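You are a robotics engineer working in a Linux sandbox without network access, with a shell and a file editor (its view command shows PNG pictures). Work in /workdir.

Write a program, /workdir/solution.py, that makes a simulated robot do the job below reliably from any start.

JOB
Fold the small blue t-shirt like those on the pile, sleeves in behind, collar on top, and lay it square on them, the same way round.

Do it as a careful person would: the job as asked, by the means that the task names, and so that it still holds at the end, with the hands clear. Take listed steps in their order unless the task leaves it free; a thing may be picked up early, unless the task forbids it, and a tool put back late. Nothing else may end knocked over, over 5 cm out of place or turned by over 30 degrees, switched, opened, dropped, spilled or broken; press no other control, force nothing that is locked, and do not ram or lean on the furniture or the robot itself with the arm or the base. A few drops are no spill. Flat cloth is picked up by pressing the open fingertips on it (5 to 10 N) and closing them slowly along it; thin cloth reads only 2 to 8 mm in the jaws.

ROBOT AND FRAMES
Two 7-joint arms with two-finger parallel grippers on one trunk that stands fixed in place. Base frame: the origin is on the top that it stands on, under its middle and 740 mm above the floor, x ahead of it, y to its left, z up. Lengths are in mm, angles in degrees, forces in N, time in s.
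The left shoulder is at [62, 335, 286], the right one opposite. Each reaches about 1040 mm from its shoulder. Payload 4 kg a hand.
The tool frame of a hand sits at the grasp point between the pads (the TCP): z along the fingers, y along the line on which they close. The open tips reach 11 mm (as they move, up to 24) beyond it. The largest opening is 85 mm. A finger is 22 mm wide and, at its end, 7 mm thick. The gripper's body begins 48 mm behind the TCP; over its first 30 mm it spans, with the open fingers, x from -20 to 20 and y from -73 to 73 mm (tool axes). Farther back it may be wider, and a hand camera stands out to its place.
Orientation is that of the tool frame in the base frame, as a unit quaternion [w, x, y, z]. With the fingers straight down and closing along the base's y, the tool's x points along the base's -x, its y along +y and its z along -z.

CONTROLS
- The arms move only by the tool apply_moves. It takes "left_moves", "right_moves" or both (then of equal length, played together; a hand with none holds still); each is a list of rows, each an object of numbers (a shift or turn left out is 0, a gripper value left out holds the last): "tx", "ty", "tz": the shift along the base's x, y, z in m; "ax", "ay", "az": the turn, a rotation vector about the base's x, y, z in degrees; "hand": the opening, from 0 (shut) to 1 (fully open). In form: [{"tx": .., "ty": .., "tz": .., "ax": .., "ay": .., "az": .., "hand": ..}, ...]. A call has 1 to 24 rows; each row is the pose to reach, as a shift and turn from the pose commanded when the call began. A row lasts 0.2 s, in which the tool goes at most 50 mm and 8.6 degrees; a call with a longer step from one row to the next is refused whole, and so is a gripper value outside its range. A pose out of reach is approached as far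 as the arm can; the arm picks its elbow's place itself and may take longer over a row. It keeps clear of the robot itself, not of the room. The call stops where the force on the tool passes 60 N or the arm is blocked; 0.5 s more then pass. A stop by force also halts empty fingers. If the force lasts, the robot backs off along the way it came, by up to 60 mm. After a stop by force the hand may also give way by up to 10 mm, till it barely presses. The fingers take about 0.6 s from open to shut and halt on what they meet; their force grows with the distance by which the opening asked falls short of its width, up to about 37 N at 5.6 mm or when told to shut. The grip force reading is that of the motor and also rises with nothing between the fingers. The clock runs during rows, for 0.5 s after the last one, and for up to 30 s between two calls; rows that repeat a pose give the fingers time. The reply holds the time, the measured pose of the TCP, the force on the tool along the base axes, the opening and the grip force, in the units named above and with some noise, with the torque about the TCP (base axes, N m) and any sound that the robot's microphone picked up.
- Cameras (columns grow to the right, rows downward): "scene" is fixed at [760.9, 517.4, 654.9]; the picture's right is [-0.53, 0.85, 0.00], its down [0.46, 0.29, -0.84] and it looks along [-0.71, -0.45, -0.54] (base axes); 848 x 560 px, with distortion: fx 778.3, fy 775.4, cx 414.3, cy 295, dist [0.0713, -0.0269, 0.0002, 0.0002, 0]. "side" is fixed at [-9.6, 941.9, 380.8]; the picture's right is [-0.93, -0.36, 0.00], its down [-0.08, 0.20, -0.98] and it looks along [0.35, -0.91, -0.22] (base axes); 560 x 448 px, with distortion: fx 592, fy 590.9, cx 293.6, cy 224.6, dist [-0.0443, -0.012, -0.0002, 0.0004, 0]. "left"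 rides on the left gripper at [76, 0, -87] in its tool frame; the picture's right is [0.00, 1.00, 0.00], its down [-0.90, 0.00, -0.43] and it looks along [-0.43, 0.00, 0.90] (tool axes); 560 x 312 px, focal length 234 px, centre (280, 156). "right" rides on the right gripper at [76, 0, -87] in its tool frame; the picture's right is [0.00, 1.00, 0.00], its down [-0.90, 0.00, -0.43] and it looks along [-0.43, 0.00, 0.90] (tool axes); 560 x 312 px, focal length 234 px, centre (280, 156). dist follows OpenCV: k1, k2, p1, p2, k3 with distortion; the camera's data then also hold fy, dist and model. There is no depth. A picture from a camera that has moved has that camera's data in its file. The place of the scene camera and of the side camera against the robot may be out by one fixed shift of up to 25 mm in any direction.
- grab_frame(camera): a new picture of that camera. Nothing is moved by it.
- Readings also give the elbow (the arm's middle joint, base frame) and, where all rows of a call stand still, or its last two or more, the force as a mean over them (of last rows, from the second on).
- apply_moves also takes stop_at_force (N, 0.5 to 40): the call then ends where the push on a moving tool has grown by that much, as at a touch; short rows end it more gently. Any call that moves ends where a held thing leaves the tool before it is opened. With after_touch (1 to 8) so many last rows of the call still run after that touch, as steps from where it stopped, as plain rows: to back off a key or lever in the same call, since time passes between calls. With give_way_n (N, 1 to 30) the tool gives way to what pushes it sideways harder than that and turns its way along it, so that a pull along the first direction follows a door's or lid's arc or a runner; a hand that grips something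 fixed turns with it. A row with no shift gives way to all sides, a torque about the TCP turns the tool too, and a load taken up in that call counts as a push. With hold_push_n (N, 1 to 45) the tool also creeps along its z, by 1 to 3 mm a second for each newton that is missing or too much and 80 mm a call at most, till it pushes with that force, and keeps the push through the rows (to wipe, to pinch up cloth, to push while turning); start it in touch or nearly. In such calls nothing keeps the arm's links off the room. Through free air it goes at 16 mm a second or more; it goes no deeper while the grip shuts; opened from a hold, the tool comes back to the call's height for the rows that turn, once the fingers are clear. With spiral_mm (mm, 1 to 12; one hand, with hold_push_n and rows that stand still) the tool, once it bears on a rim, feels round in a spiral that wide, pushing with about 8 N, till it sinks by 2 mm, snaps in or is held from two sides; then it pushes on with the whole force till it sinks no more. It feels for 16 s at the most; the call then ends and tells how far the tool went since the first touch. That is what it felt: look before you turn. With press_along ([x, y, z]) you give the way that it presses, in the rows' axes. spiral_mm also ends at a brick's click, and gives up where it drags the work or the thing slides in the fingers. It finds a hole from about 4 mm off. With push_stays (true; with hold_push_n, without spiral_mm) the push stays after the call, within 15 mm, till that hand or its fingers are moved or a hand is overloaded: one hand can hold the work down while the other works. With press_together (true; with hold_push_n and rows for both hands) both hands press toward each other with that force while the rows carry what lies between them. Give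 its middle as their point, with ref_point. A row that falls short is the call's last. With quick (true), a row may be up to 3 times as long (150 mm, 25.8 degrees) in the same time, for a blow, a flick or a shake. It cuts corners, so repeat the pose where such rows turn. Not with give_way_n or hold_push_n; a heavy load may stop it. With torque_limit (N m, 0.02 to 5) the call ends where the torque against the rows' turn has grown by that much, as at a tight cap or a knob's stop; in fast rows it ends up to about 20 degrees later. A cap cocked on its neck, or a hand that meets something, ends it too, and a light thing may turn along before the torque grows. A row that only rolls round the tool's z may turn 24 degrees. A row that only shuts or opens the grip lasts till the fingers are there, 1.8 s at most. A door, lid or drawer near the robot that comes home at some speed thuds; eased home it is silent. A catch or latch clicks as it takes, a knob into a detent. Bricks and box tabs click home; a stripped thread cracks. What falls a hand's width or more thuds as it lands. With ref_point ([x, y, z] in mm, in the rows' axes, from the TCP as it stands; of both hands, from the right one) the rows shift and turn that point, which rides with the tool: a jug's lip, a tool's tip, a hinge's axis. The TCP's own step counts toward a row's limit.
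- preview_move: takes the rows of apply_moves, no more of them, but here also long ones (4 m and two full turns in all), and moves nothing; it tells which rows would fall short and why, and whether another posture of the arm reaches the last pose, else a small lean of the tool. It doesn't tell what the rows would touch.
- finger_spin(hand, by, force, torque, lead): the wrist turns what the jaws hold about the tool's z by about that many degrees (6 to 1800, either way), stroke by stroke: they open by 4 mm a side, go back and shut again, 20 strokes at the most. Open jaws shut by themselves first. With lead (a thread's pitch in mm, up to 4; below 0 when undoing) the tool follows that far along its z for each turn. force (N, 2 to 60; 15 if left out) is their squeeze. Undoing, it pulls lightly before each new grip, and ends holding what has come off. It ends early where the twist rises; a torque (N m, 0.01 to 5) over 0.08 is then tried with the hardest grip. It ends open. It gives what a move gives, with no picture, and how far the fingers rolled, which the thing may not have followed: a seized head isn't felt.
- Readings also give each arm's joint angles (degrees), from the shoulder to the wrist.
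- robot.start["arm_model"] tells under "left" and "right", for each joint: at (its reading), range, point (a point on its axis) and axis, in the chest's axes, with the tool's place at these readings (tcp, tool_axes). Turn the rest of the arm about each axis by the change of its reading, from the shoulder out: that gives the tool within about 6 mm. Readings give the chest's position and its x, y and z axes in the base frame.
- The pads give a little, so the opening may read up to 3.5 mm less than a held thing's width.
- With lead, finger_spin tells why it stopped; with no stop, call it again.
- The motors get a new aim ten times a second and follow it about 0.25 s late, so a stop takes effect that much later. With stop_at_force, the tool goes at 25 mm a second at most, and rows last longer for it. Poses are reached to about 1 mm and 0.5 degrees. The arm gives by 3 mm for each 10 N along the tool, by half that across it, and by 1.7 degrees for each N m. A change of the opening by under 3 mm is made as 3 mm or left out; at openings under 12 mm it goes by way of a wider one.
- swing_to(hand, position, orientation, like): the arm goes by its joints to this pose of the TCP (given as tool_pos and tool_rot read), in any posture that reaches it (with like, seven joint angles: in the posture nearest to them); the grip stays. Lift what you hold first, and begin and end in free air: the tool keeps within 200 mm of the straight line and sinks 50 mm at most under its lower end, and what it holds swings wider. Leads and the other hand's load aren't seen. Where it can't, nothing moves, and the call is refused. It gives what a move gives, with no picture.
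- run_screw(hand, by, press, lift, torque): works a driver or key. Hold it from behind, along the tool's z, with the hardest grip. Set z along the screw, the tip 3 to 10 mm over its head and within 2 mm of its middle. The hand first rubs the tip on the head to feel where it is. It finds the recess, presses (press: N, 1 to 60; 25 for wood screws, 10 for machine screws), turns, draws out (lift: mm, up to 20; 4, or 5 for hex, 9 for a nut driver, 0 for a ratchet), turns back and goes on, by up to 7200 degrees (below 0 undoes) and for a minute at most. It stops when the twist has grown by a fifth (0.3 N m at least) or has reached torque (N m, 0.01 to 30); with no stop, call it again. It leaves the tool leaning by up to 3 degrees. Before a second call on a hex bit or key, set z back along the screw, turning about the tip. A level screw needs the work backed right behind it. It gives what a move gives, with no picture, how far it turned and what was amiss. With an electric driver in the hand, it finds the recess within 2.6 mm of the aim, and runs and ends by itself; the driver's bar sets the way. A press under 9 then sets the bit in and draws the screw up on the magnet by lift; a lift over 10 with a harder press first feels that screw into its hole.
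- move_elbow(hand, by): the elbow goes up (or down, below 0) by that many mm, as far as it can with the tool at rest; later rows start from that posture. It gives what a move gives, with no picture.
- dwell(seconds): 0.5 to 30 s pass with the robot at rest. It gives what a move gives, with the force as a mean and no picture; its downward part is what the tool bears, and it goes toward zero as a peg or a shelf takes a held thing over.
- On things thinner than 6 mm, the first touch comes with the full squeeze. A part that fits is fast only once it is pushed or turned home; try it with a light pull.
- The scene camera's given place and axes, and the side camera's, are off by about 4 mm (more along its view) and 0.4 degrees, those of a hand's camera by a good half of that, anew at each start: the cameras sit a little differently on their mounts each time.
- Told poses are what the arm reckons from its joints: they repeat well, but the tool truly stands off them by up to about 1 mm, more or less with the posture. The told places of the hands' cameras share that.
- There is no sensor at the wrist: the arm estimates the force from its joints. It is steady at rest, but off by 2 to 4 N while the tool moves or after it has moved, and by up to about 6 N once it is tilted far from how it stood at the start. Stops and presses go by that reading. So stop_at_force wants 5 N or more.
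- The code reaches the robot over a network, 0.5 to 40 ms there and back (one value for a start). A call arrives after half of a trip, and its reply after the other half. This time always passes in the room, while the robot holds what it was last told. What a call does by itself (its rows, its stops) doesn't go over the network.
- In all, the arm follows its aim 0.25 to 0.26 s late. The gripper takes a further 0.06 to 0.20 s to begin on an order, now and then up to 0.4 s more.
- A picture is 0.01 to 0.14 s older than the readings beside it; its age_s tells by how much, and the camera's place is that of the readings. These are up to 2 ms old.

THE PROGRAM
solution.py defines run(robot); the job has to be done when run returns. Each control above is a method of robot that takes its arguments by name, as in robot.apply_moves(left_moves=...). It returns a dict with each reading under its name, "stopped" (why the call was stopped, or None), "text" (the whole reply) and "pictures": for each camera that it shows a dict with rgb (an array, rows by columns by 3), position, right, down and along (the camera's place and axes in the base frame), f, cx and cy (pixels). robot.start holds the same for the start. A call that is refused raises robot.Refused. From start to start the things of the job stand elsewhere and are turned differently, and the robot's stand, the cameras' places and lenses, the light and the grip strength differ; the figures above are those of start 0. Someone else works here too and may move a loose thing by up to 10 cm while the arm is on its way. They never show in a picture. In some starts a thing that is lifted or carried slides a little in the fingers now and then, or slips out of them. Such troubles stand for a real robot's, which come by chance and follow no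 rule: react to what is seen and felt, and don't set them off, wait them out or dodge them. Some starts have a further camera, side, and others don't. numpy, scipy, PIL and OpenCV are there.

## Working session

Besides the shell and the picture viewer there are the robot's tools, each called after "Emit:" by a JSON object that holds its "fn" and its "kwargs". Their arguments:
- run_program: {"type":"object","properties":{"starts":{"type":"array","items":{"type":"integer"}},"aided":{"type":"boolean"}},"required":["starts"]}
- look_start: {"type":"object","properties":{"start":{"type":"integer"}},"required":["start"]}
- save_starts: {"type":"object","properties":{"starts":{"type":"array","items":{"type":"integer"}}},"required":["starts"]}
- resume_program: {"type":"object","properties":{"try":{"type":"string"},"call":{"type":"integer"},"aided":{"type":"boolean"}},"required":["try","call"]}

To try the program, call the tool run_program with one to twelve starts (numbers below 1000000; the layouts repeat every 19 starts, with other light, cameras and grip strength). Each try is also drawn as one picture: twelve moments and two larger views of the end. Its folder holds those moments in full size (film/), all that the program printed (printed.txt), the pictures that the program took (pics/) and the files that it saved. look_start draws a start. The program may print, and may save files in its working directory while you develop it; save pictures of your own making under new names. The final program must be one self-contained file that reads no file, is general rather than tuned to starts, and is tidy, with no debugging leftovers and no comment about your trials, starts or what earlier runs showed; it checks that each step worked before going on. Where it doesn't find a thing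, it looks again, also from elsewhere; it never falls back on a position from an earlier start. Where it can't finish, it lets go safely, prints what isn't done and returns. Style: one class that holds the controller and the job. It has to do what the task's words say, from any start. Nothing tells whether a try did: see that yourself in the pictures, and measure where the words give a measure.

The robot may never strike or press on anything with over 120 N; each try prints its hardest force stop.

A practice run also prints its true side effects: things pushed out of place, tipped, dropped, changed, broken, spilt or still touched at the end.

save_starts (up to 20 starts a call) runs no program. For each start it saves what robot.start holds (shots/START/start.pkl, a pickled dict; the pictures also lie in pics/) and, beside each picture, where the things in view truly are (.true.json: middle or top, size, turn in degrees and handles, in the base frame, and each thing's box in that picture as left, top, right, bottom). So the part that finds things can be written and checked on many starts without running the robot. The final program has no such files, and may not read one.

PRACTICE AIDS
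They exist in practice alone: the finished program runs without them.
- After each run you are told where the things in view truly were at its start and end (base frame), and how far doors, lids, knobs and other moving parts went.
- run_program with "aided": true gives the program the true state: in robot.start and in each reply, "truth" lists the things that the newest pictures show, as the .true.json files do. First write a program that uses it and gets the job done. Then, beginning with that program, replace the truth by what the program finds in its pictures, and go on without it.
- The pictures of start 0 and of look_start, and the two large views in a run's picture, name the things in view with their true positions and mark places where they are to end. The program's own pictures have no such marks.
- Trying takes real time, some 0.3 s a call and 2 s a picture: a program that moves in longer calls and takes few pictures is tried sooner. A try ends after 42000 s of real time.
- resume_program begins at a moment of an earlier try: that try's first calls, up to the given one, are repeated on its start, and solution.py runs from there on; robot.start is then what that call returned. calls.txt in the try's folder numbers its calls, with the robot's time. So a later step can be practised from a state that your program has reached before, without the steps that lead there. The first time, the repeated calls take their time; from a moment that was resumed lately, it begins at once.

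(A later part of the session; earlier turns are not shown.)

View /workdir/pics/all_scene.png

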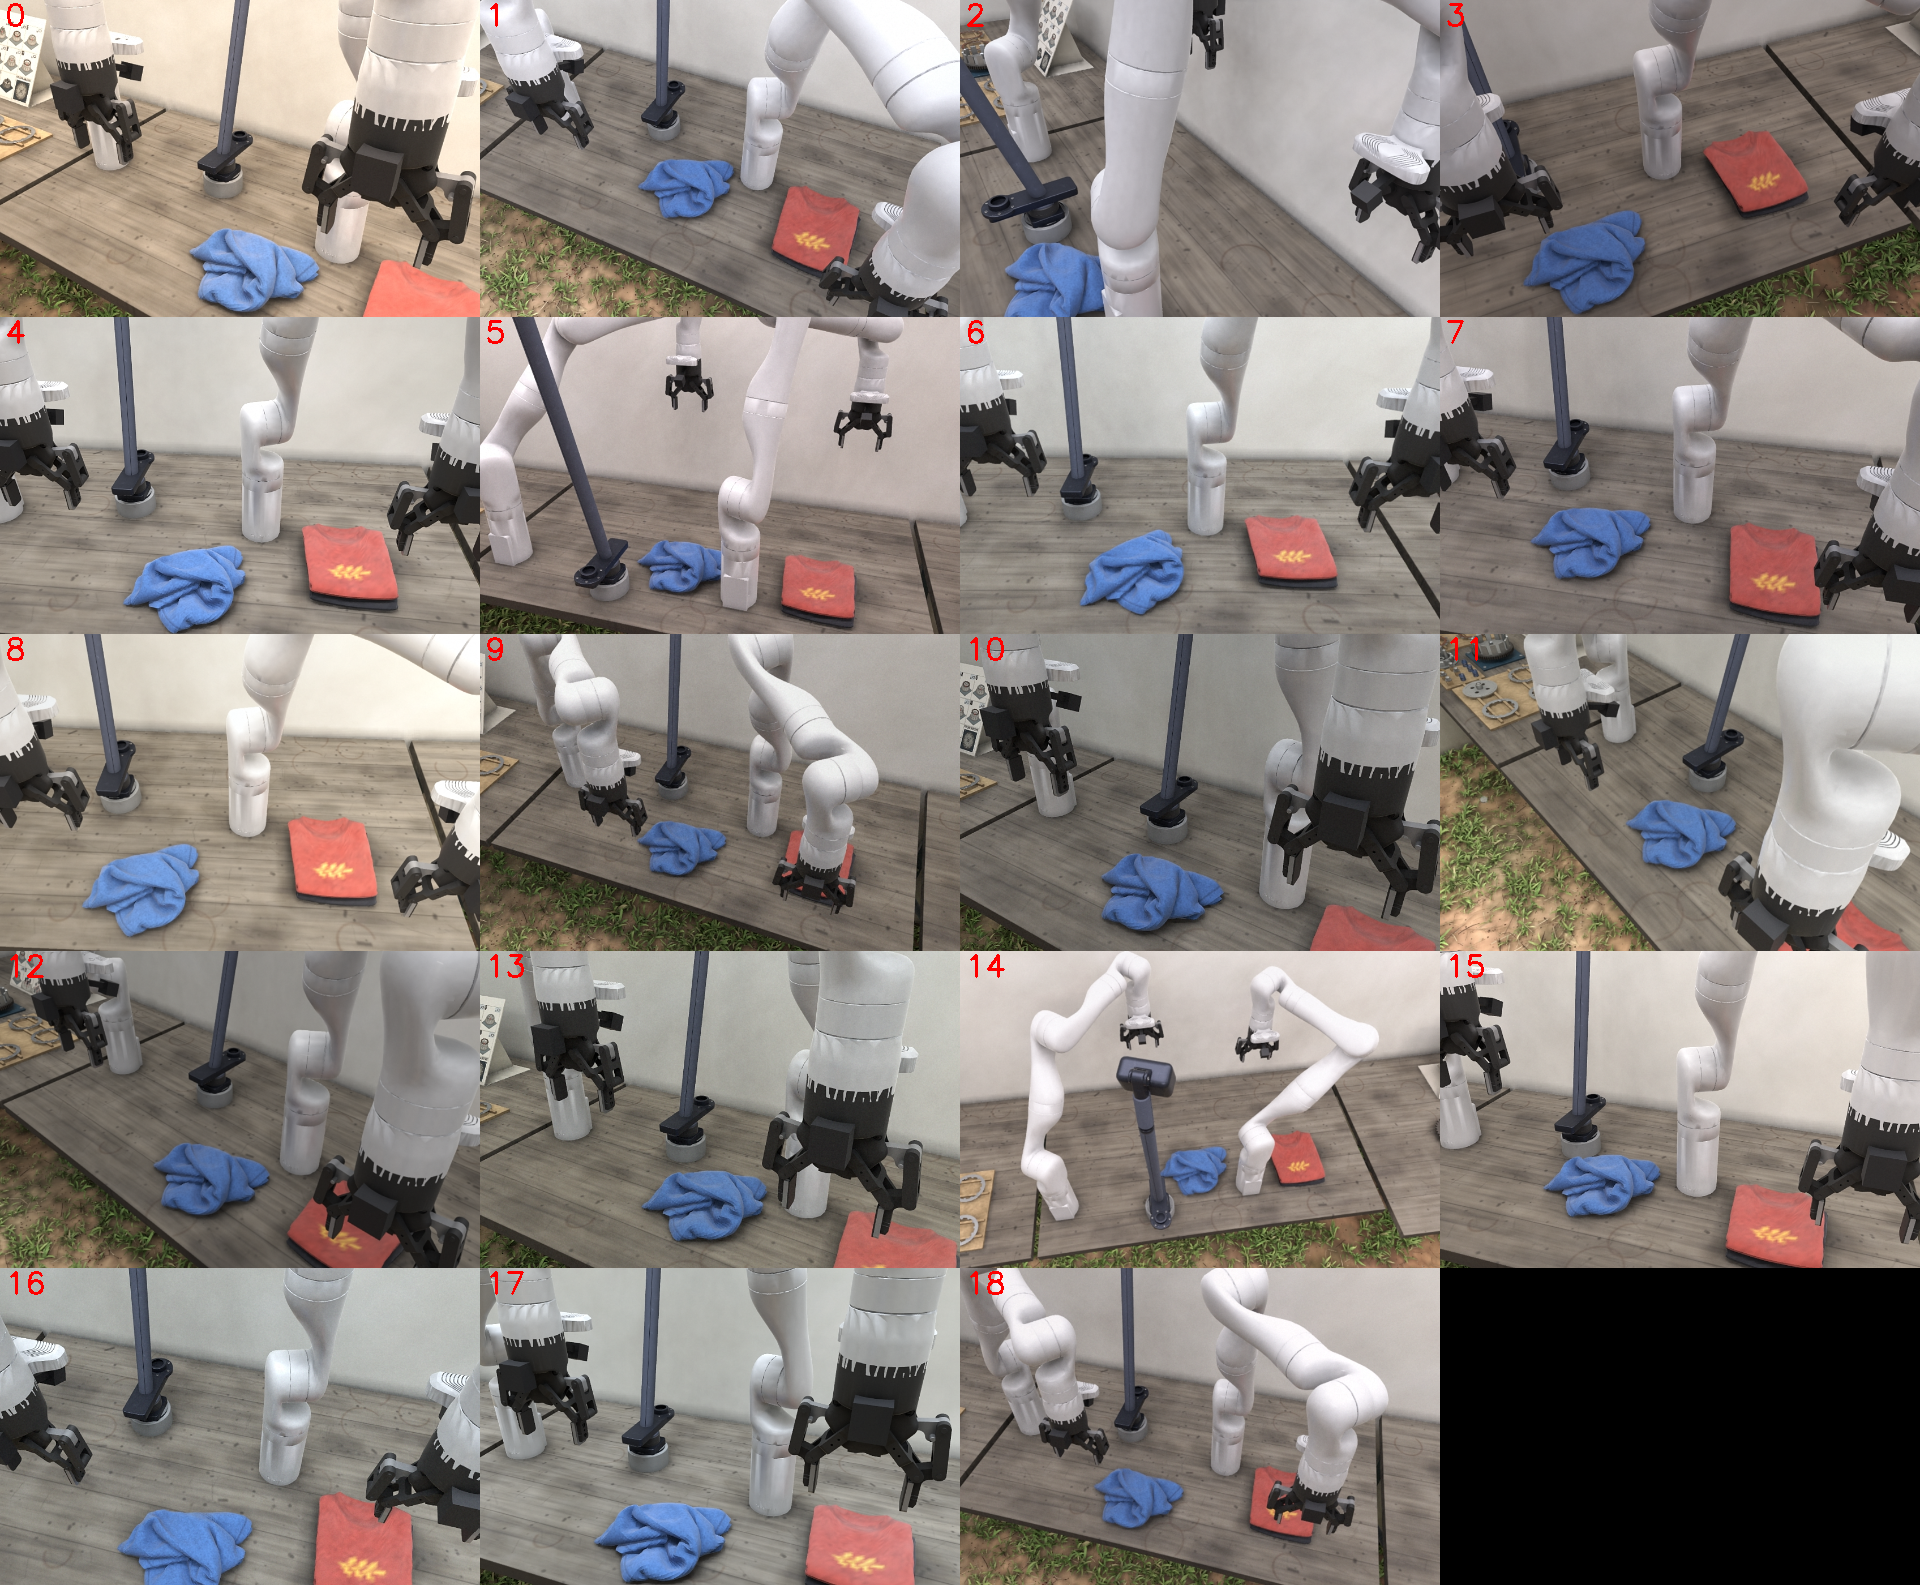

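```bash
cd /workdir; python3 -c "
import json,pickle,glob,numpy as np
for i in range(19):
    th={}
    for f in glob.glob(f'shots/{i}/pics/*.true.json'):
        for t in json.load(open(f))['things']:
            th[(t['name'],tuple(t['centre']) if 'centre' in t else None)]=t
    d=pickle.load(open(f'shots/{i}/start.pkl','rb'))
    print(i,'scene',d['pictures']['scene']['position'],d['pictures']['scene']['f'],d['pictures']['scene']['rgb'].shape, 'side',d['pictures']['side']['position'] if 'side' in d['pictures'] else None, d['left_tool_pos'],d['right_tool_pos'],d['chest position'],d['arm_model']['left']['point'][0],d['arm_model']['right']['point'][0], d['pictures']['left']['f'],d['pictures']['right']['f'])
    for k,t in th.items():
        t.pop('box',None); print('    ',t)
"
```

```text
0 scene [760.9 517.4 654.9] 778.3 (560, 848, 3) side [ -9.6 941.9 380.8] [413.8, 457.1, 360.9] [375.7, 29.8, 311.4] [-0.1, 0.0, 285.9] [60.0, 330.0, -128.3] [60.0, -330.0, -128.3] 233.8 233.8
     {'name': 'small blue t-shirt', 'centre': [222.0, 213.0, 26.0], 'corners': [[141.0, 321.0, 7.0], [169.0, 112.0, 8.0], [325.0, 158.0, 5.0], [298.0, 279.0, 31.0]], 'top_z': 73.0, 'own_corners': [[206.0, 223.0, 1.0], [229.0, 160.0, 1.0], [244.0, 121.0, 5.0], [170.0, 297.0, 1.0]], 'lies_open': 0.24, 'neck': [202.0, 100.0, 1.0]}
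     {'name': 'folded old t-shirt', 'centre': [164.0, 520.0, 31.0], 'size': [189.0, 229.0, 21.0], 'yaw': 91.0, 'tilt': 0, 'foot_top_z': [21.0, 42.0]}
     {'name': 'folded old t-shirt', 'centre': [165.0, 528.0, 10.0], 'size': [189.0, 229.0, 21.0], 'yaw': 89.0, 'tilt': 0, 'foot_top_z': [-2.0, 22.0]}
1 scene [715.  487.5 830.1] 661.7 (560, 848, 3) side [983.7  70.6 405.5] [441.1, 609.4, 278.4] [374.6, 30.8, 333.9] [0.1, -0.1, 285.9] [60.0, 330.0, -128.3] [60.0, -330.0, -128.3] 233.8 233.8
     {'name': 'small blue t-shirt', 'centre': [170.0, 176.0, 26.0], 'corners': [[58.0, 252.0, 7.0], [152.0, 63.0, 8.0], [285.0, 157.0, 5.0], [220.0, 263.0, 31.0]], 'top_z': 73.0, 'own_corners': [[151.0, 180.0, 1.0], [193.0, 128.0, 1.0], [220.0, 95.0, 5.0], [94.0, 239.0, 1.0]], 'lies_open': 0.24, 'neck': [186.0, 62.0, 1.0]}
     {'name': 'folded old t-shirt', 'centre': [164.0, 520.0, 31.0], 'size': [189.0, 229.0, 21.0], 'yaw': 91.0, 'tilt': 0, 'foot_top_z': [21.0, 42.0]}
     {'name': 'folded old t-shirt', 'centre': [165.0, 528.0, 10.0], 'size': [189.0, 229.0, 21.0], 'yaw': 89.0, 'tilt': 0, 'foot_top_z': [-2.0, 22.0]}
2 scene [-109.  -807.4  692.2] 778.3 (560, 848, 3) side [-921.8 -421.4  516.4] [374.9, -31.9, 343.8] [359.4, -556.9, 261.9] [0.1, 0.0, 285.7] [60.0, 330.0, -128.3] [60.0, -330.0, -128.3] 233.8 233.8
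     {'name': 'small blue t-shirt', 'centre': [-19.0, -183.0, 26.0], 'corners': [[107.0, -230.0, 7.0], [-29.0, -69.0, 8.0], [-136.0, -192.0, 6.0], [-48.0, -280.0, 31.0]], 'top_z': 73.0, 'own_corners': [[0.0, -183.0, 1.0], [-53.0, -142.0, 1.0], [-87.0, -117.0, 5.0], [70.0, -226.0, 1.0]], 'lies_open': 0.24, 'neck': [-63.0, -77.0, 1.0]}
     {'name': 'folded old t-shirt', 'centre': [36.0, -520.0, 31.0], 'size': [189.0, 229.0, 21.0], 'yaw': -89.0, 'tilt': 0, 'foot_top_z': [21.0, 42.0]}
     {'name': 'folded old t-shirt', 'centre': [35.0, -528.0, 10.0], 'size': [189.0, 229.0, 21.0], 'yaw': -91.0, 'tilt': 0, 'foot_top_z': [-2.0, 22.0]}
3 scene [703.6 126.5 820.6] 778.3 (560, 848, 3) side [888.1 697.2 321.4] [474.8, 516.7, 290.4] [375.7, 21.2, 352.9] [-0.0, -0.1, 285.9] [60.0, 330.0, -128.3] [60.0, -330.0, -128.3] 233.8 233.8
     {'name': 'small blue t-shirt', 'centre': [250.0, 113.0, 26.0], 'corners': [[176.0, 226.0, 7.0], [190.0, 16.0, 8.0], [349.0, 52.0, 5.0], [330.0, 174.0, 31.0]], 'top_z': 73.0, 'own_corners': [[234.0, 124.0, 1.0], [253.0, 60.0, 1.0], [266.0, 20.0, 5.0], [204.0, 201.0, 1.0]], 'lies_open': 0.24, 'neck': [222.0, 2.0, 1.0]}
     {'name': 'folded old t-shirt', 'centre': [164.0, 520.0, 31.0], 'size': [189.0, 229.0, 21.0], 'yaw': 91.0, 'tilt': 0, 'foot_top_z': [21.0, 42.0]}
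     {'name': 'folded old t-shirt', 'centre': [164.0, 528.0, 10.0], 'size': [189.0, 229.0, 21.0], 'yaw': 89.0, 'tilt': 0, 'foot_top_z': [-2.0, 22.0]}
4 scene [856.1 376.1 661.3] 754.1 (560, 848, 3) side [ 806.9 -667.3  394.4] [411.3, 584.9, 283.6] [376.2, 14.9, 293.3] [0.0, -0.1, 285.7] [60.0, 330.0, -128.3] [60.0, -330.0, -128.3] 233.8 233.8
     {'name': 'small blue t-shirt', 'centre': [261.0, 206.0, 26.0], 'corners': [[150.0, 283.0, 7.0], [242.0, 93.0, 8.0], [376.0, 186.0, 5.0], [312.0, 292.0, 31.0]], 'top_z': 73.0, 'own_corners': [[242.0, 210.0, 1.0], [284.0, 158.0, 1.0], [310.0, 125.0, 5.0], [185.0, 270.0, 1.0]], 'lies_open': 0.23, 'neck': [277.0, 92.0, 1.0]}
     {'name': 'folded old t-shirt', 'centre': [164.0, 520.0, 31.0], 'size': [189.0, 229.0, 21.0], 'yaw': 91.0, 'tilt': 0, 'foot_top_z': [21.0, 42.0]}
     {'name': 'folded old t-shirt', 'centre': [165.0, 528.0, 10.0], 'size': [189.0, 229.0, 21.0], 'yaw': 89.0, 'tilt': 0, 'foot_top_z': [-2.0, 22.0]}
5 scene [-816.7 -506.3  764.7] 778.3 (560, 848, 3) side [-1231.   -882.3   504.1] [454.2, -73.7, 365.1] [407.0, -583.9, 311.7] [-0.1, 0.2, 285.6] [60.0, 330.0, -128.3] [60.0, -330.0, -128.3] 233.8 233.8
     {'name': 'small blue t-shirt', 'centre': [124.0, -164.0, 26.0], 'corners': [[186.0, -68.0, 8.0], [26.0, -100.0, 5.0], [42.0, -223.0, 31.0], [195.0, -279.0, 7.0]], 'top_z': 73.0, 'own_corners': [[139.0, -176.0, 1.0], [122.0, -111.0, 1.0], [110.0, -70.0, 5.0], [168.0, -253.0, 1.0]], 'lies_open': 0.24, 'neck': [154.0, -54.0, 1.0]}
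     {'name': 'folded old t-shirt', 'centre': [136.0, -520.0, 31.0], 'size': [189.0, 229.0, 21.0], 'yaw': -89.0, 'tilt': 0, 'foot_top_z': [21.0, 42.0]}
     {'name': 'folded old t-shirt', 'centre': [135.0, -528.0, 10.0], 'size': [189.0, 229.0, 21.0], 'yaw': -91.0, 'tilt': 0, 'foot_top_z': [-2.0, 22.0]}
6 scene [901.4 319.8 663.8] 732.2 (560, 848, 3) side [ 175.5 1395.3  564.2] [465.9, 579.2, 325.8] [375.8, 5.6, 314.8] [-0.2, -0.0, 285.7] [60.0, 330.0, -128.3] [60.0, -330.0, -128.3] 233.8 233.8
     {'name': 'small blue t-shirt', 'centre': [238.0, 183.0, 26.0], 'corners': [[110.0, 226.0, 7.0], [252.0, 69.0, 8.0], [354.0, 196.0, 5.0], [263.0, 280.0, 31.0]], 'top_z': 73.0, 'own_corners': [[219.0, 182.0, 1.0], [273.0, 143.0, 1.0], [308.0, 119.0, 5.0], [148.0, 223.0, 1.0]], 'lies_open': 0.24, 'neck': [285.0, 78.0, 1.0]}
     {'name': 'folded old t-shirt', 'centre': [164.0, 520.0, 31.0], 'size': [189.0, 229.0, 21.0], 'yaw': 91.0, 'tilt': 0, 'foot_top_z': [21.0, 42.0]}
     {'name': 'folded old t-shirt', 'centre': [165.0, 528.0, 10.0], 'size': [189.0, 229.0, 21.0], 'yaw': 89.0, 'tilt': 0, 'foot_top_z': [-2.0, 22.0]}
7 scene [820.4 419.5 756.7] 778.3 (560, 848, 3) side [ 510.9 -411.1  428.7] [462.5, 603.5, 280.9] [374.7, 33.2, 306.8] [0.0, -0.0, 285.8] [60.0, 330.0, -128.3] [60.0, -330.0, -128.3] 233.8 233.8
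     {'name': 'small blue t-shirt', 'centre': [202.0, 132.0, 26.0], 'corners': [[114.0, 234.0, 7.0], [155.0, 27.0, 8.0], [308.0, 84.0, 5.0], [273.0, 203.0, 31.0]], 'top_z': 73.0, 'own_corners': [[185.0, 140.0, 1.0], [212.0, 79.0, 1.0], [230.0, 41.0, 5.0], [144.0, 212.0, 1.0]], 'lies_open': 0.24, 'neck': [189.0, 18.0, 1.0]}
     {'name': 'folded old t-shirt', 'centre': [214.0, 520.0, 31.0], 'size': [189.0, 229.0, 21.0], 'yaw': 91.0, 'tilt': 0, 'foot_top_z': [21.0, 42.0]}
     {'name': 'folded old t-shirt', 'centre': [215.0, 528.0, 10.0], 'size': [189.0, 229.0, 21.0], 'yaw': 89.0, 'tilt': 0, 'foot_top_z': [-2.0, 22.0]}
8 scene [753.6 347.2 817.9] 763.9 (560, 848, 3) side [ 769.2 -286.6  327.5] [461.0, 591.3, 316.2] [373.8, 43.1, 353.5] [0.0, 0.1, 285.9] [60.0, 330.0, -128.3] [60.0, -330.0, -128.3] 233.8 233.8
     {'name': 'small blue t-shirt', 'centre': [259.0, 125.0, 26.0], 'corners': [[151.0, 206.0, 7.0], [237.0, 13.0, 8.0], [374.0, 101.0, 5.0], [313.0, 210.0, 31.0]], 'top_z': 73.0, 'own_corners': [[241.0, 130.0, 1.0], [281.0, 76.0, 1.0], [306.0, 43.0, 5.0], [186.0, 191.0, 1.0]], 'lies_open': 0.24, 'neck': [272.0, 11.0, 1.0]}
     {'name': 'folded old t-shirt', 'centre': [164.0, 520.0, 31.0], 'size': [189.0, 229.0, 21.0], 'yaw': 91.0, 'tilt': 0, 'foot_top_z': [21.0, 42.0]}
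     {'name': 'folded old t-shirt', 'centre': [165.0, 528.0, 10.0], 'size': [189.0, 229.0, 21.0], 'yaw': 89.0, 'tilt': 0, 'foot_top_z': [-2.0, 22.0]}
9 scene [1010.3  527.3 1009.4] 778.3 (560, 848, 3) side [967.1 546.2 370.1] [480.8, 526.5, 279.8] [451.2, 90.5, 305.2] [-0.0, -0.1, 285.8] [60.0, 330.0, -128.3] [60.0, -330.0, -128.3] 233.8 233.8
     {'name': 'small blue t-shirt', 'centre': [234.0, 135.0, 26.0], 'corners': [[151.0, 242.0, 7.0], [182.0, 33.0, 8.0], [337.0, 81.0, 5.0], [309.0, 202.0, 31.0]], 'top_z': 73.0, 'own_corners': [[217.0, 145.0, 1.0], [241.0, 82.0, 1.0], [256.0, 43.0, 5.0], [181.0, 219.0, 1.0]], 'lies_open': 0.24, 'neck': [215.0, 22.0, 1.0]}
     {'name': 'folded old t-shirt', 'centre': [164.0, 520.0, 31.0], 'size': [189.0, 229.0, 21.0], 'yaw': 91.0, 'tilt': 0, 'foot_top_z': [21.0, 42.0]}
     {'name': 'folded old t-shirt', 'centre': [164.0, 528.0, 10.0], 'size': [189.0, 229.0, 21.0], 'yaw': 89.0, 'tilt': 0, 'foot_top_z': [-2.0, 22.0]}
10 scene [753.4 540.8 619.1] 778.3 (560, 848, 3) side [1250.    48.8  456.9] [388.0, 491.5, 326.3] [374.1, 39.2, 319.7] [0.0, 0.1, 285.7] [60.0, 330.0, -128.3] [60.0, -330.0, -128.3] 233.8 233.8
     {'name': 'small blue t-shirt', 'centre': [206.0, 120.0, 26.0], 'corners': [[129.0, 230.0, 7.0], [150.0, 20.0, 8.0], [308.0, 62.0, 5.0], [284.0, 184.0, 31.0]], 'top_z': 73.0, 'own_corners': [[190.0, 130.0, 1.0], [211.0, 67.0, 1.0], [225.0, 27.0, 5.0], [157.0, 206.0, 1.0]], 'lies_open': 0.23, 'neck': [183.0, 8.0, 1.0]}
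     {'name': 'folded old t-shirt', 'centre': [164.0, 520.0, 31.0], 'size': [189.0, 229.0, 21.0], 'yaw': 91.0, 'tilt': 0, 'foot_top_z': [21.0, 42.0]}
     {'name': 'folded old t-shirt', 'centre': [165.0, 528.0, 10.0], 'size': [189.0, 229.0, 21.0], 'yaw': 89.0, 'tilt': 0, 'foot_top_z': [-2.0, 22.0]}
11 scene [622.7 567.9 767.3] 722.2 (560, 848, 3) side [1233.9  656.3  388. ] [410.5, 488.7, 351.1] [375.6, 24.7, 269.1] [0.1, -0.1, 285.9] [60.0, 330.0, -128.3] [60.0, -330.0, -128.3] 233.8 233.8
     {'name': 'small blue t-shirt', 'centre': [184.0, 102.0, 26.0], 'corners': [[62.0, 159.0, 7.0], [185.0, -12.0, 8.0], [301.0, 102.0, 5.0], [220.0, 196.0, 31.0]], 'top_z': 73.0, 'own_corners': [[165.0, 103.0, 1.0], [215.0, 59.0, 1.0], [247.0, 31.0, 5.0], [99.0, 152.0, 1.0]], 'lies_open': 0.24, 'neck': [219.0, -7.0, 1.0]}
     {'name': 'folded old t-shirt', 'centre': [164.0, 520.0, 31.0], 'size': [189.0, 229.0, 21.0], 'yaw': 91.0, 'tilt': 0, 'foot_top_z': [21.0, 42.0]}
     {'name': 'folded old t-shirt', 'centre': [164.0, 528.0, 10.0], 'size': [189.0, 229.0, 21.0], 'yaw': 89.0, 'tilt': 0, 'foot_top_z': [-2.0, 22.0]}
12 scene [729.7 697.4 701.4] 768.3 (560, 848, 3) side [  85.4 1059.2  521.7] [407.8, 632.4, 299.1] [375.2, 28.6, 310.8] [0.1, 0.0, 285.9] [60.0, 330.0, -128.3] [60.0, -330.0, -128.3] 233.8 233.8
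     {'name': 'small blue t-shirt', 'centre': [249.0, 219.0, 26.0], 'corners': [[146.0, 306.0, 7.0], [220.0, 108.0, 8.0], [362.0, 188.0, 5.0], [308.0, 300.0, 31.0]], 'top_z': 73.0, 'own_corners': [[231.0, 225.0, 1.0], [267.0, 169.0, 1.0], [291.0, 134.0, 5.0], [180.0, 289.0, 1.0]], 'lies_open': 0.24, 'neck': [254.0, 104.0, 1.0]}
     {'name': 'folded old t-shirt', 'centre': [164.0, 520.0, 31.0], 'size': [189.0, 229.0, 21.0], 'yaw': 91.0, 'tilt': 0, 'foot_top_z': [21.0, 42.0]}
     {'name': 'folded old t-shirt', 'centre': [165.0, 528.0, 10.0], 'size': [189.0, 229.0, 21.0], 'yaw': 89.0, 'tilt': 0, 'foot_top_z': [-2.0, 22.0]}
13 scene [807.7 518.2 580.9] 778.3 (560, 848, 3) side [ 834.9 -640.3  510. ] [427.6, 458.6, 290.7] [371.3, 62.5, 309.9] [-0.0, 0.1, 285.7] [60.0, 330.0, -128.3] [60.0, -330.0, -128.3] 233.8 233.8
     {'name': 'small blue t-shirt', 'centre': [167.0, 165.0, 26.0], 'corners': [[51.0, 235.0, 7.0], [155.0, 51.0, 8.0], [283.0, 153.0, 5.0], [212.0, 255.0, 31.0]], 'top_z': 73.0, 'own_corners': [[148.0, 168.0, 1.0], [193.0, 119.0, 1.0], [222.0, 88.0, 5.0], [87.0, 224.0, 1.0]], 'lies_open': 0.24, 'neck': [190.0, 53.0, 1.0]}
     {'name': 'folded old t-shirt', 'centre': [164.0, 520.0, 31.0], 'size': [189.0, 229.0, 21.0], 'yaw': 91.0, 'tilt': 0, 'foot_top_z': [21.0, 42.0]}
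     {'name': 'folded old t-shirt', 'centre': [164.0, 528.0, 10.0], 'size': [189.0, 229.0, 21.0], 'yaw': 89.0, 'tilt': 0, 'foot_top_z': [-2.0, 22.0]}
14 scene [-677.8  -30.8 1440.9] 778.3 (560, 848, 3) side [-510.1 -175.9  509.8] [459.5, -6.7, 364.9] [376.0, -393.1, 332.0] [0.0, 0.0, 285.8] [60.0, 330.0, -128.3] [60.0, -330.0, -128.3] 233.8 233.8
     {'name': 'small blue t-shirt', 'centre': [144.0, -153.0, 26.0], 'corners': [[205.0, -57.0, 8.0], [46.0, -90.0, 5.0], [63.0, -213.0, 31.0], [215.0, -268.0, 7.0]], 'top_z': 73.0, 'own_corners': [[159.0, -165.0, 1.0], [142.0, -100.0, 1.0], [130.0, -60.0, 5.0], [188.0, -242.0, 1.0]], 'lies_open': 0.24, 'neck': [174.0, -42.0, 1.0]}
     {'name': 'folded old t-shirt', 'centre': [136.0, -520.0, 31.0], 'size': [189.0, 229.0, 21.0], 'yaw': -89.0, 'tilt': 0, 'foot_top_z': [21.0, 42.0]}
     {'name': 'folded old t-shirt', 'centre': [135.0, -528.0, 10.0], 'size': [189.0, 229.0, 21.0], 'yaw': -91.0, 'tilt': 0, 'foot_top_z': [-2.0, 22.0]}
15 scene [897.5 531.2 597.6] 778.3 (560, 848, 3) side [1186.1 -786.9  765.7] [425.9, 620.4, 259.6] [373.9, 41.9, 338.7] [-0.0, 0.1, 285.7] [60.0, 330.0, -128.3] [60.0, -330.0, -128.3] 233.8 233.8
     {'name': 'small blue t-shirt', 'centre': [139.0, 140.0, 26.0], 'corners': [[37.0, 228.0, 7.0], [109.0, 29.0, 8.0], [252.0, 108.0, 5.0], [199.0, 220.0, 31.0]], 'top_z': 73.0, 'own_corners': [[121.0, 146.0, 1.0], [157.0, 89.0, 1.0], [180.0, 54.0, 5.0], [71.0, 211.0, 1.0]], 'lies_open': 0.24, 'neck': [143.0, 25.0, 1.0]}
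     {'name': 'folded old t-shirt', 'centre': [164.0, 520.0, 31.0], 'size': [189.0, 229.0, 21.0], 'yaw': 91.0, 'tilt': 0, 'foot_top_z': [21.0, 42.0]}
     {'name': 'folded old t-shirt', 'centre': [165.0, 528.0, 10.0], 'size': [189.0, 229.0, 21.0], 'yaw': 89.0, 'tilt': 0, 'foot_top_z': [-2.0, 22.0]}
16 scene [627.7 375.2 817. ] 778.3 (560, 848, 3) side [946.  195.6 322.7] [344.4, 525.0, 365.0] [373.8, 46.0, 335.5] [-0.2, 0.0, 285.7] [60.0, 330.0, -128.3] [60.0, -330.0, -128.3] 233.8 233.8
     {'name': 'small blue t-shirt', 'centre': [300.0, 199.0, 26.0], 'corners': [[207.0, 296.0, 7.0], [259.0, 92.0, 8.0], [409.0, 156.0, 5.0], [368.0, 273.0, 31.0]], 'top_z': 73.0, 'own_corners': [[283.0, 206.0, 1.0], [313.0, 147.0, 1.0], [332.0, 109.0, 5.0], [239.0, 276.0, 1.0]], 'lies_open': 0.24, 'neck': [293.0, 84.0, 1.0]}
     {'name': 'folded old t-shirt', 'centre': [214.0, 520.0, 31.0], 'size': [189.0, 229.0, 21.0], 'yaw': 91.0, 'tilt': 0, 'foot_top_z': [21.0, 42.0]}
     {'name': 'folded old t-shirt', 'centre': [215.0, 528.0, 10.0], 'size': [189.0, 229.0, 21.0], 'yaw': 89.0, 'tilt': 0, 'foot_top_z': [-2.0, 22.0]}
17 scene [835.7 484.1 582.5] 778.3 (560, 848, 3) side [ 512.7 -390.9  492.6] [418.9, 497.4, 313.5] [371.1, 61.1, 280.9] [0.1, 0.1, 285.7] [60.0, 330.0, -128.3] [60.0, -330.0, -128.3] 233.8 233.8
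     {'name': 'small blue t-shirt', 'centre': [254.0, 179.0, 26.0], 'corners': [[150.0, 265.0, 7.0], [226.0, 68.0, 8.0], [367.0, 149.0, 5.0], [313.0, 260.0, 31.0]], 'top_z': 73.0, 'own_corners': [[236.0, 184.0, 1.0], [273.0, 129.0, 1.0], [297.0, 94.0, 5.0], [184.0, 249.0, 1.0]], 'lies_open': 0.24, 'neck': [260.0, 64.0, 1.0]}
     {'name': 'folded old t-shirt', 'centre': [164.0, 520.0, 31.0], 'size': [189.0, 229.0, 21.0], 'yaw': 91.0, 'tilt': 0, 'foot_top_z': [21.0, 42.0]}
     {'name': 'folded old t-shirt', 'centre': [165.0, 528.0, 10.0], 'size': [189.0, 229.0, 21.0], 'yaw': 89.0, 'tilt': 0, 'foot_top_z': [-2.0, 22.0]}
18 scene [ 938.9  453.5 1087. ] 778.3 (560, 848, 3) side [1012.6  294.5  333.6] [447.0, 543.6, 360.1] [374.2, 42.4, 319.1] [-0.1, 0.0, 285.8] [60.0, 330.0, -128.3] [60.0, -330.0, -128.3] 233.8 233.8
     {'name': 'small blue t-shirt', 'centre': [255.0, 110.0, 26.0], 'corners': [[185.0, 19.0, 8.0], [347.0, 38.0, 5.0], [341.0, 162.0, 31.0], [193.0, 229.0, 7.0]], 'top_z': 73.0, 'own_corners': [[240.0, 122.0, 1.0], [252.0, 56.0, 1.0], [260.0, 15.0, 5.0], [218.0, 201.0, 1.0]], 'lies_open': 0.24, 'neck': [215.0, 2.0, 1.0]}
     {'name': 'folded old t-shirt', 'centre': [164.0, 520.0, 31.0], 'size': [189.0, 229.0, 21.0], 'yaw': 91.0, 'tilt': 0, 'foot_top_z': [21.0, 42.0]}
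     {'name': 'folded old t-shirt', 'centre': [165.0, 528.0, 10.0], 'size': [189.0, 229.0, 21.0], 'yaw': 89.0, 'tilt': 0, 'foot_top_z': [-2.0, 22.0]}
```

```bash
mkdir -p /workdir/dev; cd /workdir; cat > dev/lib0.py <<'EOF'
import time, pickle
import numpy as np, cv2
from scipy.spatial.transform import Rotation as Rot

DOWN = Rot.from_quat([0, 1, 0, 0])
def ori(yaw=0., pitch=0., roll=0.):
    return Rot.from_euler('z', yaw, degrees=True) * Rot.from_euler('y', pitch, degrees=True) * Rot.from_euler('x', roll, degrees=True) * DOWN
def quat(R):
    q = R.as_quat(); return [float(q[3]), float(q[0]), float(q[1]), float(q[2])]

class Base:
    def __init__(self, robot):
        self.r = robot; self.last = robot.start; self.n = 0
    def pos(self, h): return np.array(self.last[h + '_tool_pos'], float)
    def rot(self, h):
        w, x, y, z = self.last[h + '_tool_rot']; return Rot.from_quat([x, y, z, w])
    def rows(self, h, p, R, n, hand=None):
        d = (np.zeros(3) if p is None else np.array(p, float) - self.pos(h)) / 1000
        a = np.zeros(3) if R is None else (R * self.rot(h).inv()).as_rotvec(degrees=True)
        out = []
        for i in range(1, n + 1):
            s = i / n
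            row = dict(zip(('tx', 'ty', 'tz', 'ax', 'ay', 'az'), map(float, np.r_[d * s, a * s])))
            if hand is not None: row['hand'] = hand
            out.append(row)
        return out
    def move(self, goals, step=45, hand=None, **kw):
        n = 1
        for h, (p, R) in goals.items():
            if p is not None: n = max(n, int(np.ceil(np.linalg.norm(np.array(p) - self.pos(h)) / step)))
            if R is not None: n = max(n, int(np.ceil(np.degrees((R * self.rot(h).inv()).magnitude()) / 8.2)))
        n = min(n, 24)
        self.last = self.r.apply_moves(**{h + '_moves': self.rows(h, p, R, n, hand) for h, (p, R) in goals.items()}, **kw)
        for h, (p, R) in goals.items():
            print('move', h, None if p is None else np.round(p), '->', self.pos(h), 'F', self.last[h + '_wrist_force'], 'w', self.last[h + '_width'], 'q', self.last[h + '_joint angles'], self.last['stopped'], 't', self.last['clock'], list(self.last.get('pictures', {})))
        return self.last
    def grip(self, h, vals, **kw):
        hs = [h] if isinstance(h, str) else h
        self.last = self.r.apply_moves(**{k + '_moves': [{'hand': float(v)} for v in vals] for k in hs}, **kw)
        for h in hs: print('grip', h, self.pos(h), self.last[h + '_wrist_force'], 'w', self.last[h + '_width'], self.last[h + '_grasp_force'], self.last['stopped'])
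    def pic(self, cam):
        r = self.r.grab_frame(camera=cam)
        if 'truth' in r: print('truth', [t for t in r['truth'] if 'blue' in t['name']] if isinstance(r['truth'], list) else r['truth'])
        return r['pictures'][cam]
EOF
cat dev/lib0.py > solution.py; cat >> solution.py <<'EOF'
def run(robot):
    b = Base(robot); t0 = time.time()
    b.move({'left': ([300, 520, 450], ori(0, 25)), 'right': ([300, -80, 560], ori(0, 25))})
    print(b.last['text'], time.time() - t0)
    b.pic('left'); b.pic('right'); b.pic('scene'); print(time.time() - t0)
    b.move({'left': ([300, 560, 200], ori(0, 25)), 'right': ([330, 150, 250], ori(0, 25))})
    b.pic('left'); b.pic('right')
    b.move({'left': ([400, 560, 400], ori(0, 0)), 'right': ([240, 200, 150], ori(0, 0))})
    b.move({'right': ([240, 200, 70], ori(0, 0))}, hand=0.6)
    b.move({'right': ([240, 200, 10], ori(0, 0))}, step=5, stop_at_force=6)
    print(b.last['text'], time.time() - t0)
    b.grip('right', np.linspace(0.5, 0, 6))
    print(b.last['text'], time.time() - t0)
    b.pic('right')
    b.move({'right': ([280, 100, 600], ori(0, 0))})
    print(b.last['text'], time.time() - t0)
    b.pic('right'); b.pic('scene'); b.pic('side')
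    b.move({'left': ([400, 500, 300], ori(-100, -60))})
    b.pic('left'); print(time.time() - t0)
EOF
```

```text
(no output)
```

Emit:
{"fn": "run_program", "kwargs": {"starts": [0], "aided": true}}

```text
start 0: the program ran to its end; ended at 24 s after 18 calls; force stops 0; side effects: old tee is still touched; picture: runs/003_start0/film.png
truly, at the start (base frame, mm): small blue t-shirt middle [222.0, 213.0, 26.0], its own corners (two of the hem, then the upper outer ends) [[206.0, 223.0, 1.0], [229.0, 160.0, 1.0], [244.0, 121.0, 5.0], [170.0, 297.0, 1.0]], the middle of its top edge [202.0, 100.0, 1.0], 24% lying open; folded old t-shirt middle [164.0, 520.0, 31.0], turned 91.0 degrees; folded old t-shirt middle [165.0, 528.0, 10.0], turned 89.0 degrees
truly, at the end (base frame, mm): small blue t-shirt middle [247.0, 128.0, 375.0], its own corners (two of the hem, then the upper outer ends) [[247.0, 157.0, 200.0], [222.0, 122.0, 211.0], [280.0, 101.0, 379.0], [187.0, 163.0, 316.0]], the middle of its top edge [241.0, 61.0, 359.0], 13% lying open; folded old t-shirt middle [164.0, 520.0, 31.0], turned 91.0 degrees; folded old t-shirt middle [165.0, 528.0, 10.0], turned 89.0 degrees
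one t 19.3 []
clock: 19.3
left_tool_pos: [401.7, 559.4, 399.3]
left_tool_rot: [-0.002, 0.003, 1.0, 0.0]
left_wrist_force: [-0.5, -1.3, 0.7]
left_ft_torque: [0.18, -0.02, 0.12]
left_width: 85.2
left_grasp_force: 0.0
left_joint angles: [-1.0, 15.7, 46.5, 75.2, -11.2, 93.8, -134.0]
left_elbow: [179.1, 339.0, 689.8]
right_tool_pos: [271.1, 119.8, 479.6]
right_tool_rot: [-0.001, 0.001, 1.0, -0.002]
right_wrist_force: [1.9, 0.9, 1.2]
right_ft_torque: [-0.11, 0.21, -0.1]
right_width: 9.6
right_grasp_force: 36.3
right_joint angles: [61.0, 31.8, -11.5, 31.2, 6.8, 117.5, 112.3]
right_elbow: [171.9, -140.2, 644.1]
right hand out of reach, approached as far as the arm can: row 11 (row 11: joint 6 at its end (1 is at the shoulder); short by 30.0 mm and 0.0 degrees)
right joints allow a turn about the tool's z of: [290.0, -60.0]
chest position: [-0.1, 0.0, 285.9]
chest axes: [[1.0, 0.0, 0.0], [0.0, 1.0, 0.0], [0.0, 0.0, 1.0]] 291.6236639022827
truth [{'name': 'small blue t-shirt', 'centre': [248.0, 128.0, 376.0], 'corners': [[164.0, 138.0, 397.0], [254.0, 52.0, 417.0], [338.0, 138.0, 247.0], [205.0, 202.0, 336.0]], 'top_z': 479.0, 'own_corners': [[248.0, 159.0, 201.0], [223.0, 123.0, 210.0], [280.0, 101.0, 380.0], [186.0, 163.0, 316.0]], 'lies_open': 0.13, 'neck': [241.0, 60.0, 360.0]}]
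truth [{'name': 'small blue t-shirt', 'centre': [248.0, 128.0, 376.0], 'corners': [[164.0, 138.0, 397.0], [254.0, 52.0, 417.0], [338.0, 138.0, 247.0], [205.0, 202.0, 335.0]], 'top_z': 479.0, 'own_corners': [[249.0, 159.0, 201.0], [223.0, 124.0, 210.0], [280.0, 100.0, 380.0], [186.0, 163.0, 316.0]], 'lies_open': 0.13, 'neck': [241.0, 60.0, 360.0]}]
truth [{'name': 'small blue t-shirt', 'centre': [248.0, 128.0, 376.0], 'corners': [[164.0, 139.0, 397.0], [254.0, 52.0, 417.0], [338.0, 139.0, 247.0], [205.0, 202.0, 335.0]], 'top_z': 479.0, 'own_corners': [[248.0, 159.0, 201.0], [223.0, 124.0, 210.0], [280.0, 100.0, 380.0], [187.0, 163.0, 316.0]], 'lies_open': 0.13, 'neck': [241.0, 60.0, 360.0]}]
move left [400 500 300] -> [398.7 500.6 300. ] F [-0.3, 1.8, 0.4] w 85.2 q [-48.8, 44.4, -0.4, 70.2, -30.5, 117.3, -32.6] None t 23.5 []
truth [{'name': 'small blue t-shirt', 'centre': [247.0, 128.0, 375.0], 'corners': [[164.0, 139.0, 397.0], [254.0, 52.0, 416.0], [339.0, 124.0, 246.0], [206.0, 203.0, 335.0]], 'top_z': 479.0, 'own_corners': [[247.0, 157.0, 200.0], [222.0, 122.0, 211.0], [280.0, 101.0, 379.0], [187.0, 163.0, 316.0]], 'lies_open': 0.13, 'neck': [241.0, 61.0, 359.0]}]
393.40618348121643
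```

```bash
cd /workdir; ls -R runs/003_start0; cat runs/003_start0/calls.txt; grep -v "^left_\|^chest\|elbow" runs/003_start0/printed.txt | cut -c1-330
```

```text
runs/003_start0:
calls.txt
film
film.png
pics
printed.txt
solution.py

runs/003_start0/film:
00_0s.png
01_0s.png
02_4s.png
03_4s.png
04_9s.png
05_9s.png
06_16s.png
07_16s.png
08_19s.png
09_19s.png
10_24s.png
11_24s.png

runs/003_start0/pics:
000_left.json
000_left.png
000_right.json
000_right.png
000_scene.json
000_scene.png
000_side.json
000_side.png
002_left.json
002_left.png
003_right.json
003_right.png
004_scene.json
004_scene.png
006_left.json
006_left.png
007_right.json
007_right.png
014_right.json
014_right.png
016_right.json
016_right.png
017_scene.json
017_scene.png
018_side.json
018_side.png
020_left.json
020_left.png
1 4.1 s apply_moves
2 4.1 s grab_frame
3 4.2 s grab_frame
4 4.2 s grab_frame
5 6.9 s apply_moves
6 6.9 s grab_frame
7 6.9 s grab_frame
8 9.2 s apply_moves
9 10.1 s apply_moves
10 12.7 s apply_moves
11 15.7 s apply_moves
12 15.8 s grab_frame
13 19.3 s apply_moves
14 19.3 s grab_frame
15 19.4 s grab_frame
16 19.4 s grab_frame
17 23.5 s apply_moves
18 23.5 s grab_frame
move left [300 520 450] -> [332.8 501.7 424.6] F [0.1, -1.1, -1.7] w 85.2 q [8.5, 14.7, 47.0, 74.4, 0.3, 109.4, -141.1] None t 4.1 []
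move right [300 -80 560] -> [323.6 -46.9 480. ] F [2.0, 3.6, 1.0] w 85.2 q [11.2, 27.4, -56.6, 51.1, 8.3, 117.7, 117.5] None t 4.1 []
clock: 4.1
right_tool_pos: [323.6, -46.9, 480.0]
right_tool_rot: [-0.138, 0.004, 0.99, 0.017]
right_wrist_force: [2.0, 3.6, 1.0]
right_ft_torque: [-0.44, 0.23, 0.09]
right_width: 85.2
right_grasp_force: 0.1
right_joint angles: [11.2, 27.4, -56.6, 51.1, 8.3, 117.7, 117.5]
right hand out of reach, approached as far as the arm can: row 5 (row 5: joint 6 at its end (1 is at the shoulder); short by 10.0 mm and 3.0 degrees)
left joints allow a turn about the tool's z of: [330.0, -70.0]
right joints allow a turn about the tool's z of: [310.0, -60.0]
truth [{'name': 'small blue t-shirt', 'centre': [222.0, 213.0, 26.0], 'corners': [[141.0, 321.0, 7.0], [169.0, 112.0, 8.0], [325.0, 158.0, 5.0], [298.0, 279.0, 31.0]], 'top_z': 73.0, 'own_corners': [[206.0, 223.0, 1.0], [229.0, 160.0, 1.0], [244.0, 121.0, 5.0], [170.0, 297.0, 1.0]], 'lies_open': 0.24, 'neck': [202.0, 100.0, 1.0]
truth [{'name': 'small blue t-shirt', 'centre': [222.0, 213.0, 26.0], 'corners': [[141.0, 321.0, 7.0], [169.0, 112.0, 8.0], [325.0, 158.0, 5.0], [298.0, 279.0, 31.0]], 'top_z': 73.0, 'own_corners': [[206.0, 223.0, 1.0], [229.0, 160.0, 1.0], [244.0, 121.0, 5.0], [170.0, 297.0, 1.0]], 'lies_open': 0.24, 'neck': [202.0, 100.0, 1.0]
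truth [{'name': 'small blue t-shirt', 'centre': [222.0, 213.0, 26.0], 'corners': [[141.0, 321.0, 7.0], [169.0, 112.0, 8.0], [325.0, 158.0, 5.0], [298.0, 279.0, 31.0]], 'top_z': 73.0, 'own_corners': [[206.0, 223.0, 1.0], [229.0, 160.0, 1.0], [244.0, 121.0, 5.0], [170.0, 297.0, 1.0]], 'lies_open': 0.24, 'neck': [202.0, 100.0, 1.0]
12.16151475906372
move left [300 560 200] -> [299.3 560.2 200.2] F [0.8, -1.3, -0.1] w 85.2 q [-1.4, 30.2, 45.3, 101.7, -3.5, 74.2, -132.8] None t 6.9 []
move right [330 150 250] -> [330.3 149.2 250.5] F [-0.9, 0.9, 0.2] w 85.2 q [34.0, 55.1, -48.9, 47.6, 14.8, 98.4, 110.8] None t 6.9 []
truth [{'name': 'small blue t-shirt', 'centre': [222.0, 213.0, 26.0], 'corners': [[141.0, 321.0, 7.0], [169.0, 112.0, 8.0], [325.0, 158.0, 5.0], [298.0, 279.0, 31.0]], 'top_z': 73.0, 'own_corners': [[206.0, 223.0, 1.0], [229.0, 160.0, 1.0], [244.0, 121.0, 5.0], [170.0, 297.0, 1.0]], 'lies_open': 0.24, 'neck': [202.0, 100.0, 1.0]
truth [{'name': 'small blue t-shirt', 'centre': [222.0, 213.0, 26.0], 'corners': [[141.0, 321.0, 7.0], [169.0, 112.0, 8.0], [325.0, 158.0, 5.0], [298.0, 279.0, 31.0]], 'top_z': 73.0, 'own_corners': [[206.0, 223.0, 1.0], [229.0, 160.0, 1.0], [244.0, 121.0, 5.0], [170.0, 297.0, 1.0]], 'lies_open': 0.24, 'neck': [202.0, 100.0, 1.0]
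move left [400 560 400] -> [401.9 559.4 399.1] F [-0.5, -1.3, 0.6] w 85.2 q [-1.0, 15.8, 46.5, 75.2, -11.2, 93.8, -134.0] None t 9.2 []
move right [240 200 150] -> [240.1 200.7 149.1] F [1.9, 1.3, 0.7] w 85.2 q [51.5, 47.8, -39.1, 74.0, 29.9, 68.4, 87.8] None t 9.2 []
move right [240 200  70] -> [239.1 200.6  70. ] F [3.2, 0.9, 3.9] w 51.1 q [52.7, 53.3, -36.1, 78.8, 33.7, 58.8, 85.1] None t 10.1 []
move right [240 200  10] -> [240.8 200.7  36.1] F [0.9, 1.8, 6.1] w 51.6 q [53.1, 56.0, -34.5, 80.1, 35.4, 54.7, 83.6] stopped in row 10 (right hand): the force on the tool changed by as much as was asked; the commanded pose now lies on the row's line, as far along as the tool got t 12.7 []
clock: 12.7
right_tool_pos: [240.8, 200.7, 36.1]
right_tool_rot: [0.002, 0.0, 1.0, 0.001]
right_wrist_force: [0.9, 1.8, 6.1]
right_ft_torque: [-0.24, 0.15, 0.18]
right_width: 51.6
right_grasp_force: 0.9
right_joint angles: [53.1, 56.0, -34.5, 80.1, 35.4, 54.7, 83.6]
right joints allow a turn about the tool's z of: [320.0, -110.0]
stopped in row 10 (right hand): the force on the tool changed by as much as was asked; the commanded pose now lies on the row's line, as far along as the tool got 94.40865898132324
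grip right [240.6 201.   39.4] [2.2, 1.4, 7.8] w 9.6 36.4 None
clock: 15.7
right_tool_pos: [240.6, 201.0, 39.4]
right_tool_rot: [0.002, 0.0, 1.0, 0.004]
right_wrist_force: [2.2, 1.4, 7.8]
right_mean force: [0.79, 1.02, 8.08]
right_ft_torque: [-0.16, 0.29, 0.02]
right_width: 9.6
right_grasp_force: 36.4
right_joint angles: [52.9, 55.6, -34.7, 80.5, 35.3, 54.4, 83.6]
right joints allow a turn about the tool's z of: [320.0, -110.0]
truth [{'name': 'small blue t-shirt', 'centre': [223.0, 213.0, 17.0], 'corners': [[134.0, 319.0, 4.0], [194.0, 99.0, 2.0], [322.0, 154.0, 4.0], [308.0, 258.0, 25.0]], 'top_z': 60.0, 'own_corners': [[202.0, 221.0, 1.0], [229.0, 160.0, 1.0], [247.0, 131.0, 11.0], [170.0, 297.0, 1.0]], 'lies_open': 0.23, 'neck': [214.0, 100.0, 2.0]
move right [280 100 600] -> [271.1 119.8 479.6] F [1.9, 0.9, 1.2] w 9.6 q [61.0, 31.8, -11.5, 31.2, 6.8, 117.5, 112.3] None t 19.3 []
clock: 19.3
right_tool_pos: [271.1, 119.8, 479.6]
right_tool_rot: [-0.001, 0.001, 1.0, -0.002]
right_wrist_force: [1.9, 0.9, 1.2]
right_ft_torque: [-0.11, 0.21, -0.1]
right_width: 9.6
right_grasp_force: 36.3
right_joint angles: [61.0, 31.8, -11.5, 31.2, 6.8, 117.5, 112.3]
right hand out of reach, approached as far as the arm can: row 11 (row 11: joint 6 at its end (1 is at the shoulder); short by 30.0 mm and 0.0 degrees)
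right joints allow a turn about the tool's z of: [290.0, -60.0]
truth [{'name': 'small blue t-shirt', 'centre': [248.0, 128.0, 376.0], 'corners': [[164.0, 138.0, 397.0], [254.0, 52.0, 417.0], [338.0, 138.0, 247.0], [205.0, 202.0, 336.0]], 'top_z': 479.0, 'own_corners': [[248.0, 159.0, 201.0], [223.0, 123.0, 210.0], [280.0, 101.0, 380.0], [186.0, 163.0, 316.0]], 'lies_open': 0.13, 'neck': [24
truth [{'name': 'small blue t-shirt', 'centre': [248.0, 128.0, 376.0], 'corners': [[164.0, 138.0, 397.0], [254.0, 52.0, 417.0], [338.0, 138.0, 247.0], [205.0, 202.0, 335.0]], 'top_z': 479.0, 'own_corners': [[249.0, 159.0, 201.0], [223.0, 124.0, 210.0], [280.0, 100.0, 380.0], [186.0, 163.0, 316.0]], 'lies_open': 0.13, 'neck': [24
truth [{'name': 'small blue t-shirt', 'centre': [248.0, 128.0, 376.0], 'corners': [[164.0, 139.0, 397.0], [254.0, 52.0, 417.0], [338.0, 139.0, 247.0], [205.0, 202.0, 335.0]], 'top_z': 479.0, 'own_corners': [[248.0, 159.0, 201.0], [223.0, 124.0, 210.0], [280.0, 100.0, 380.0], [187.0, 163.0, 316.0]], 'lies_open': 0.13, 'neck': [24
move left [400 500 300] -> [398.7 500.6 300. ] F [-0.3, 1.8, 0.4] w 85.2 q [-48.8, 44.4, -0.4, 70.2, -30.5, 117.3, -32.6] None t 23.5 []
truth [{'name': 'small blue t-shirt', 'centre': [247.0, 128.0, 375.0], 'corners': [[164.0, 139.0, 397.0], [254.0, 52.0, 416.0], [339.0, 124.0, 246.0], [206.0, 203.0, 335.0]], 'top_z': 479.0, 'own_corners': [[247.0, 157.0, 200.0], [222.0, 122.0, 211.0], [280.0, 101.0, 379.0], [187.0, 163.0, 316.0]], 'lies_open': 0.13, 'neck': [24
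393.40618348121643
```

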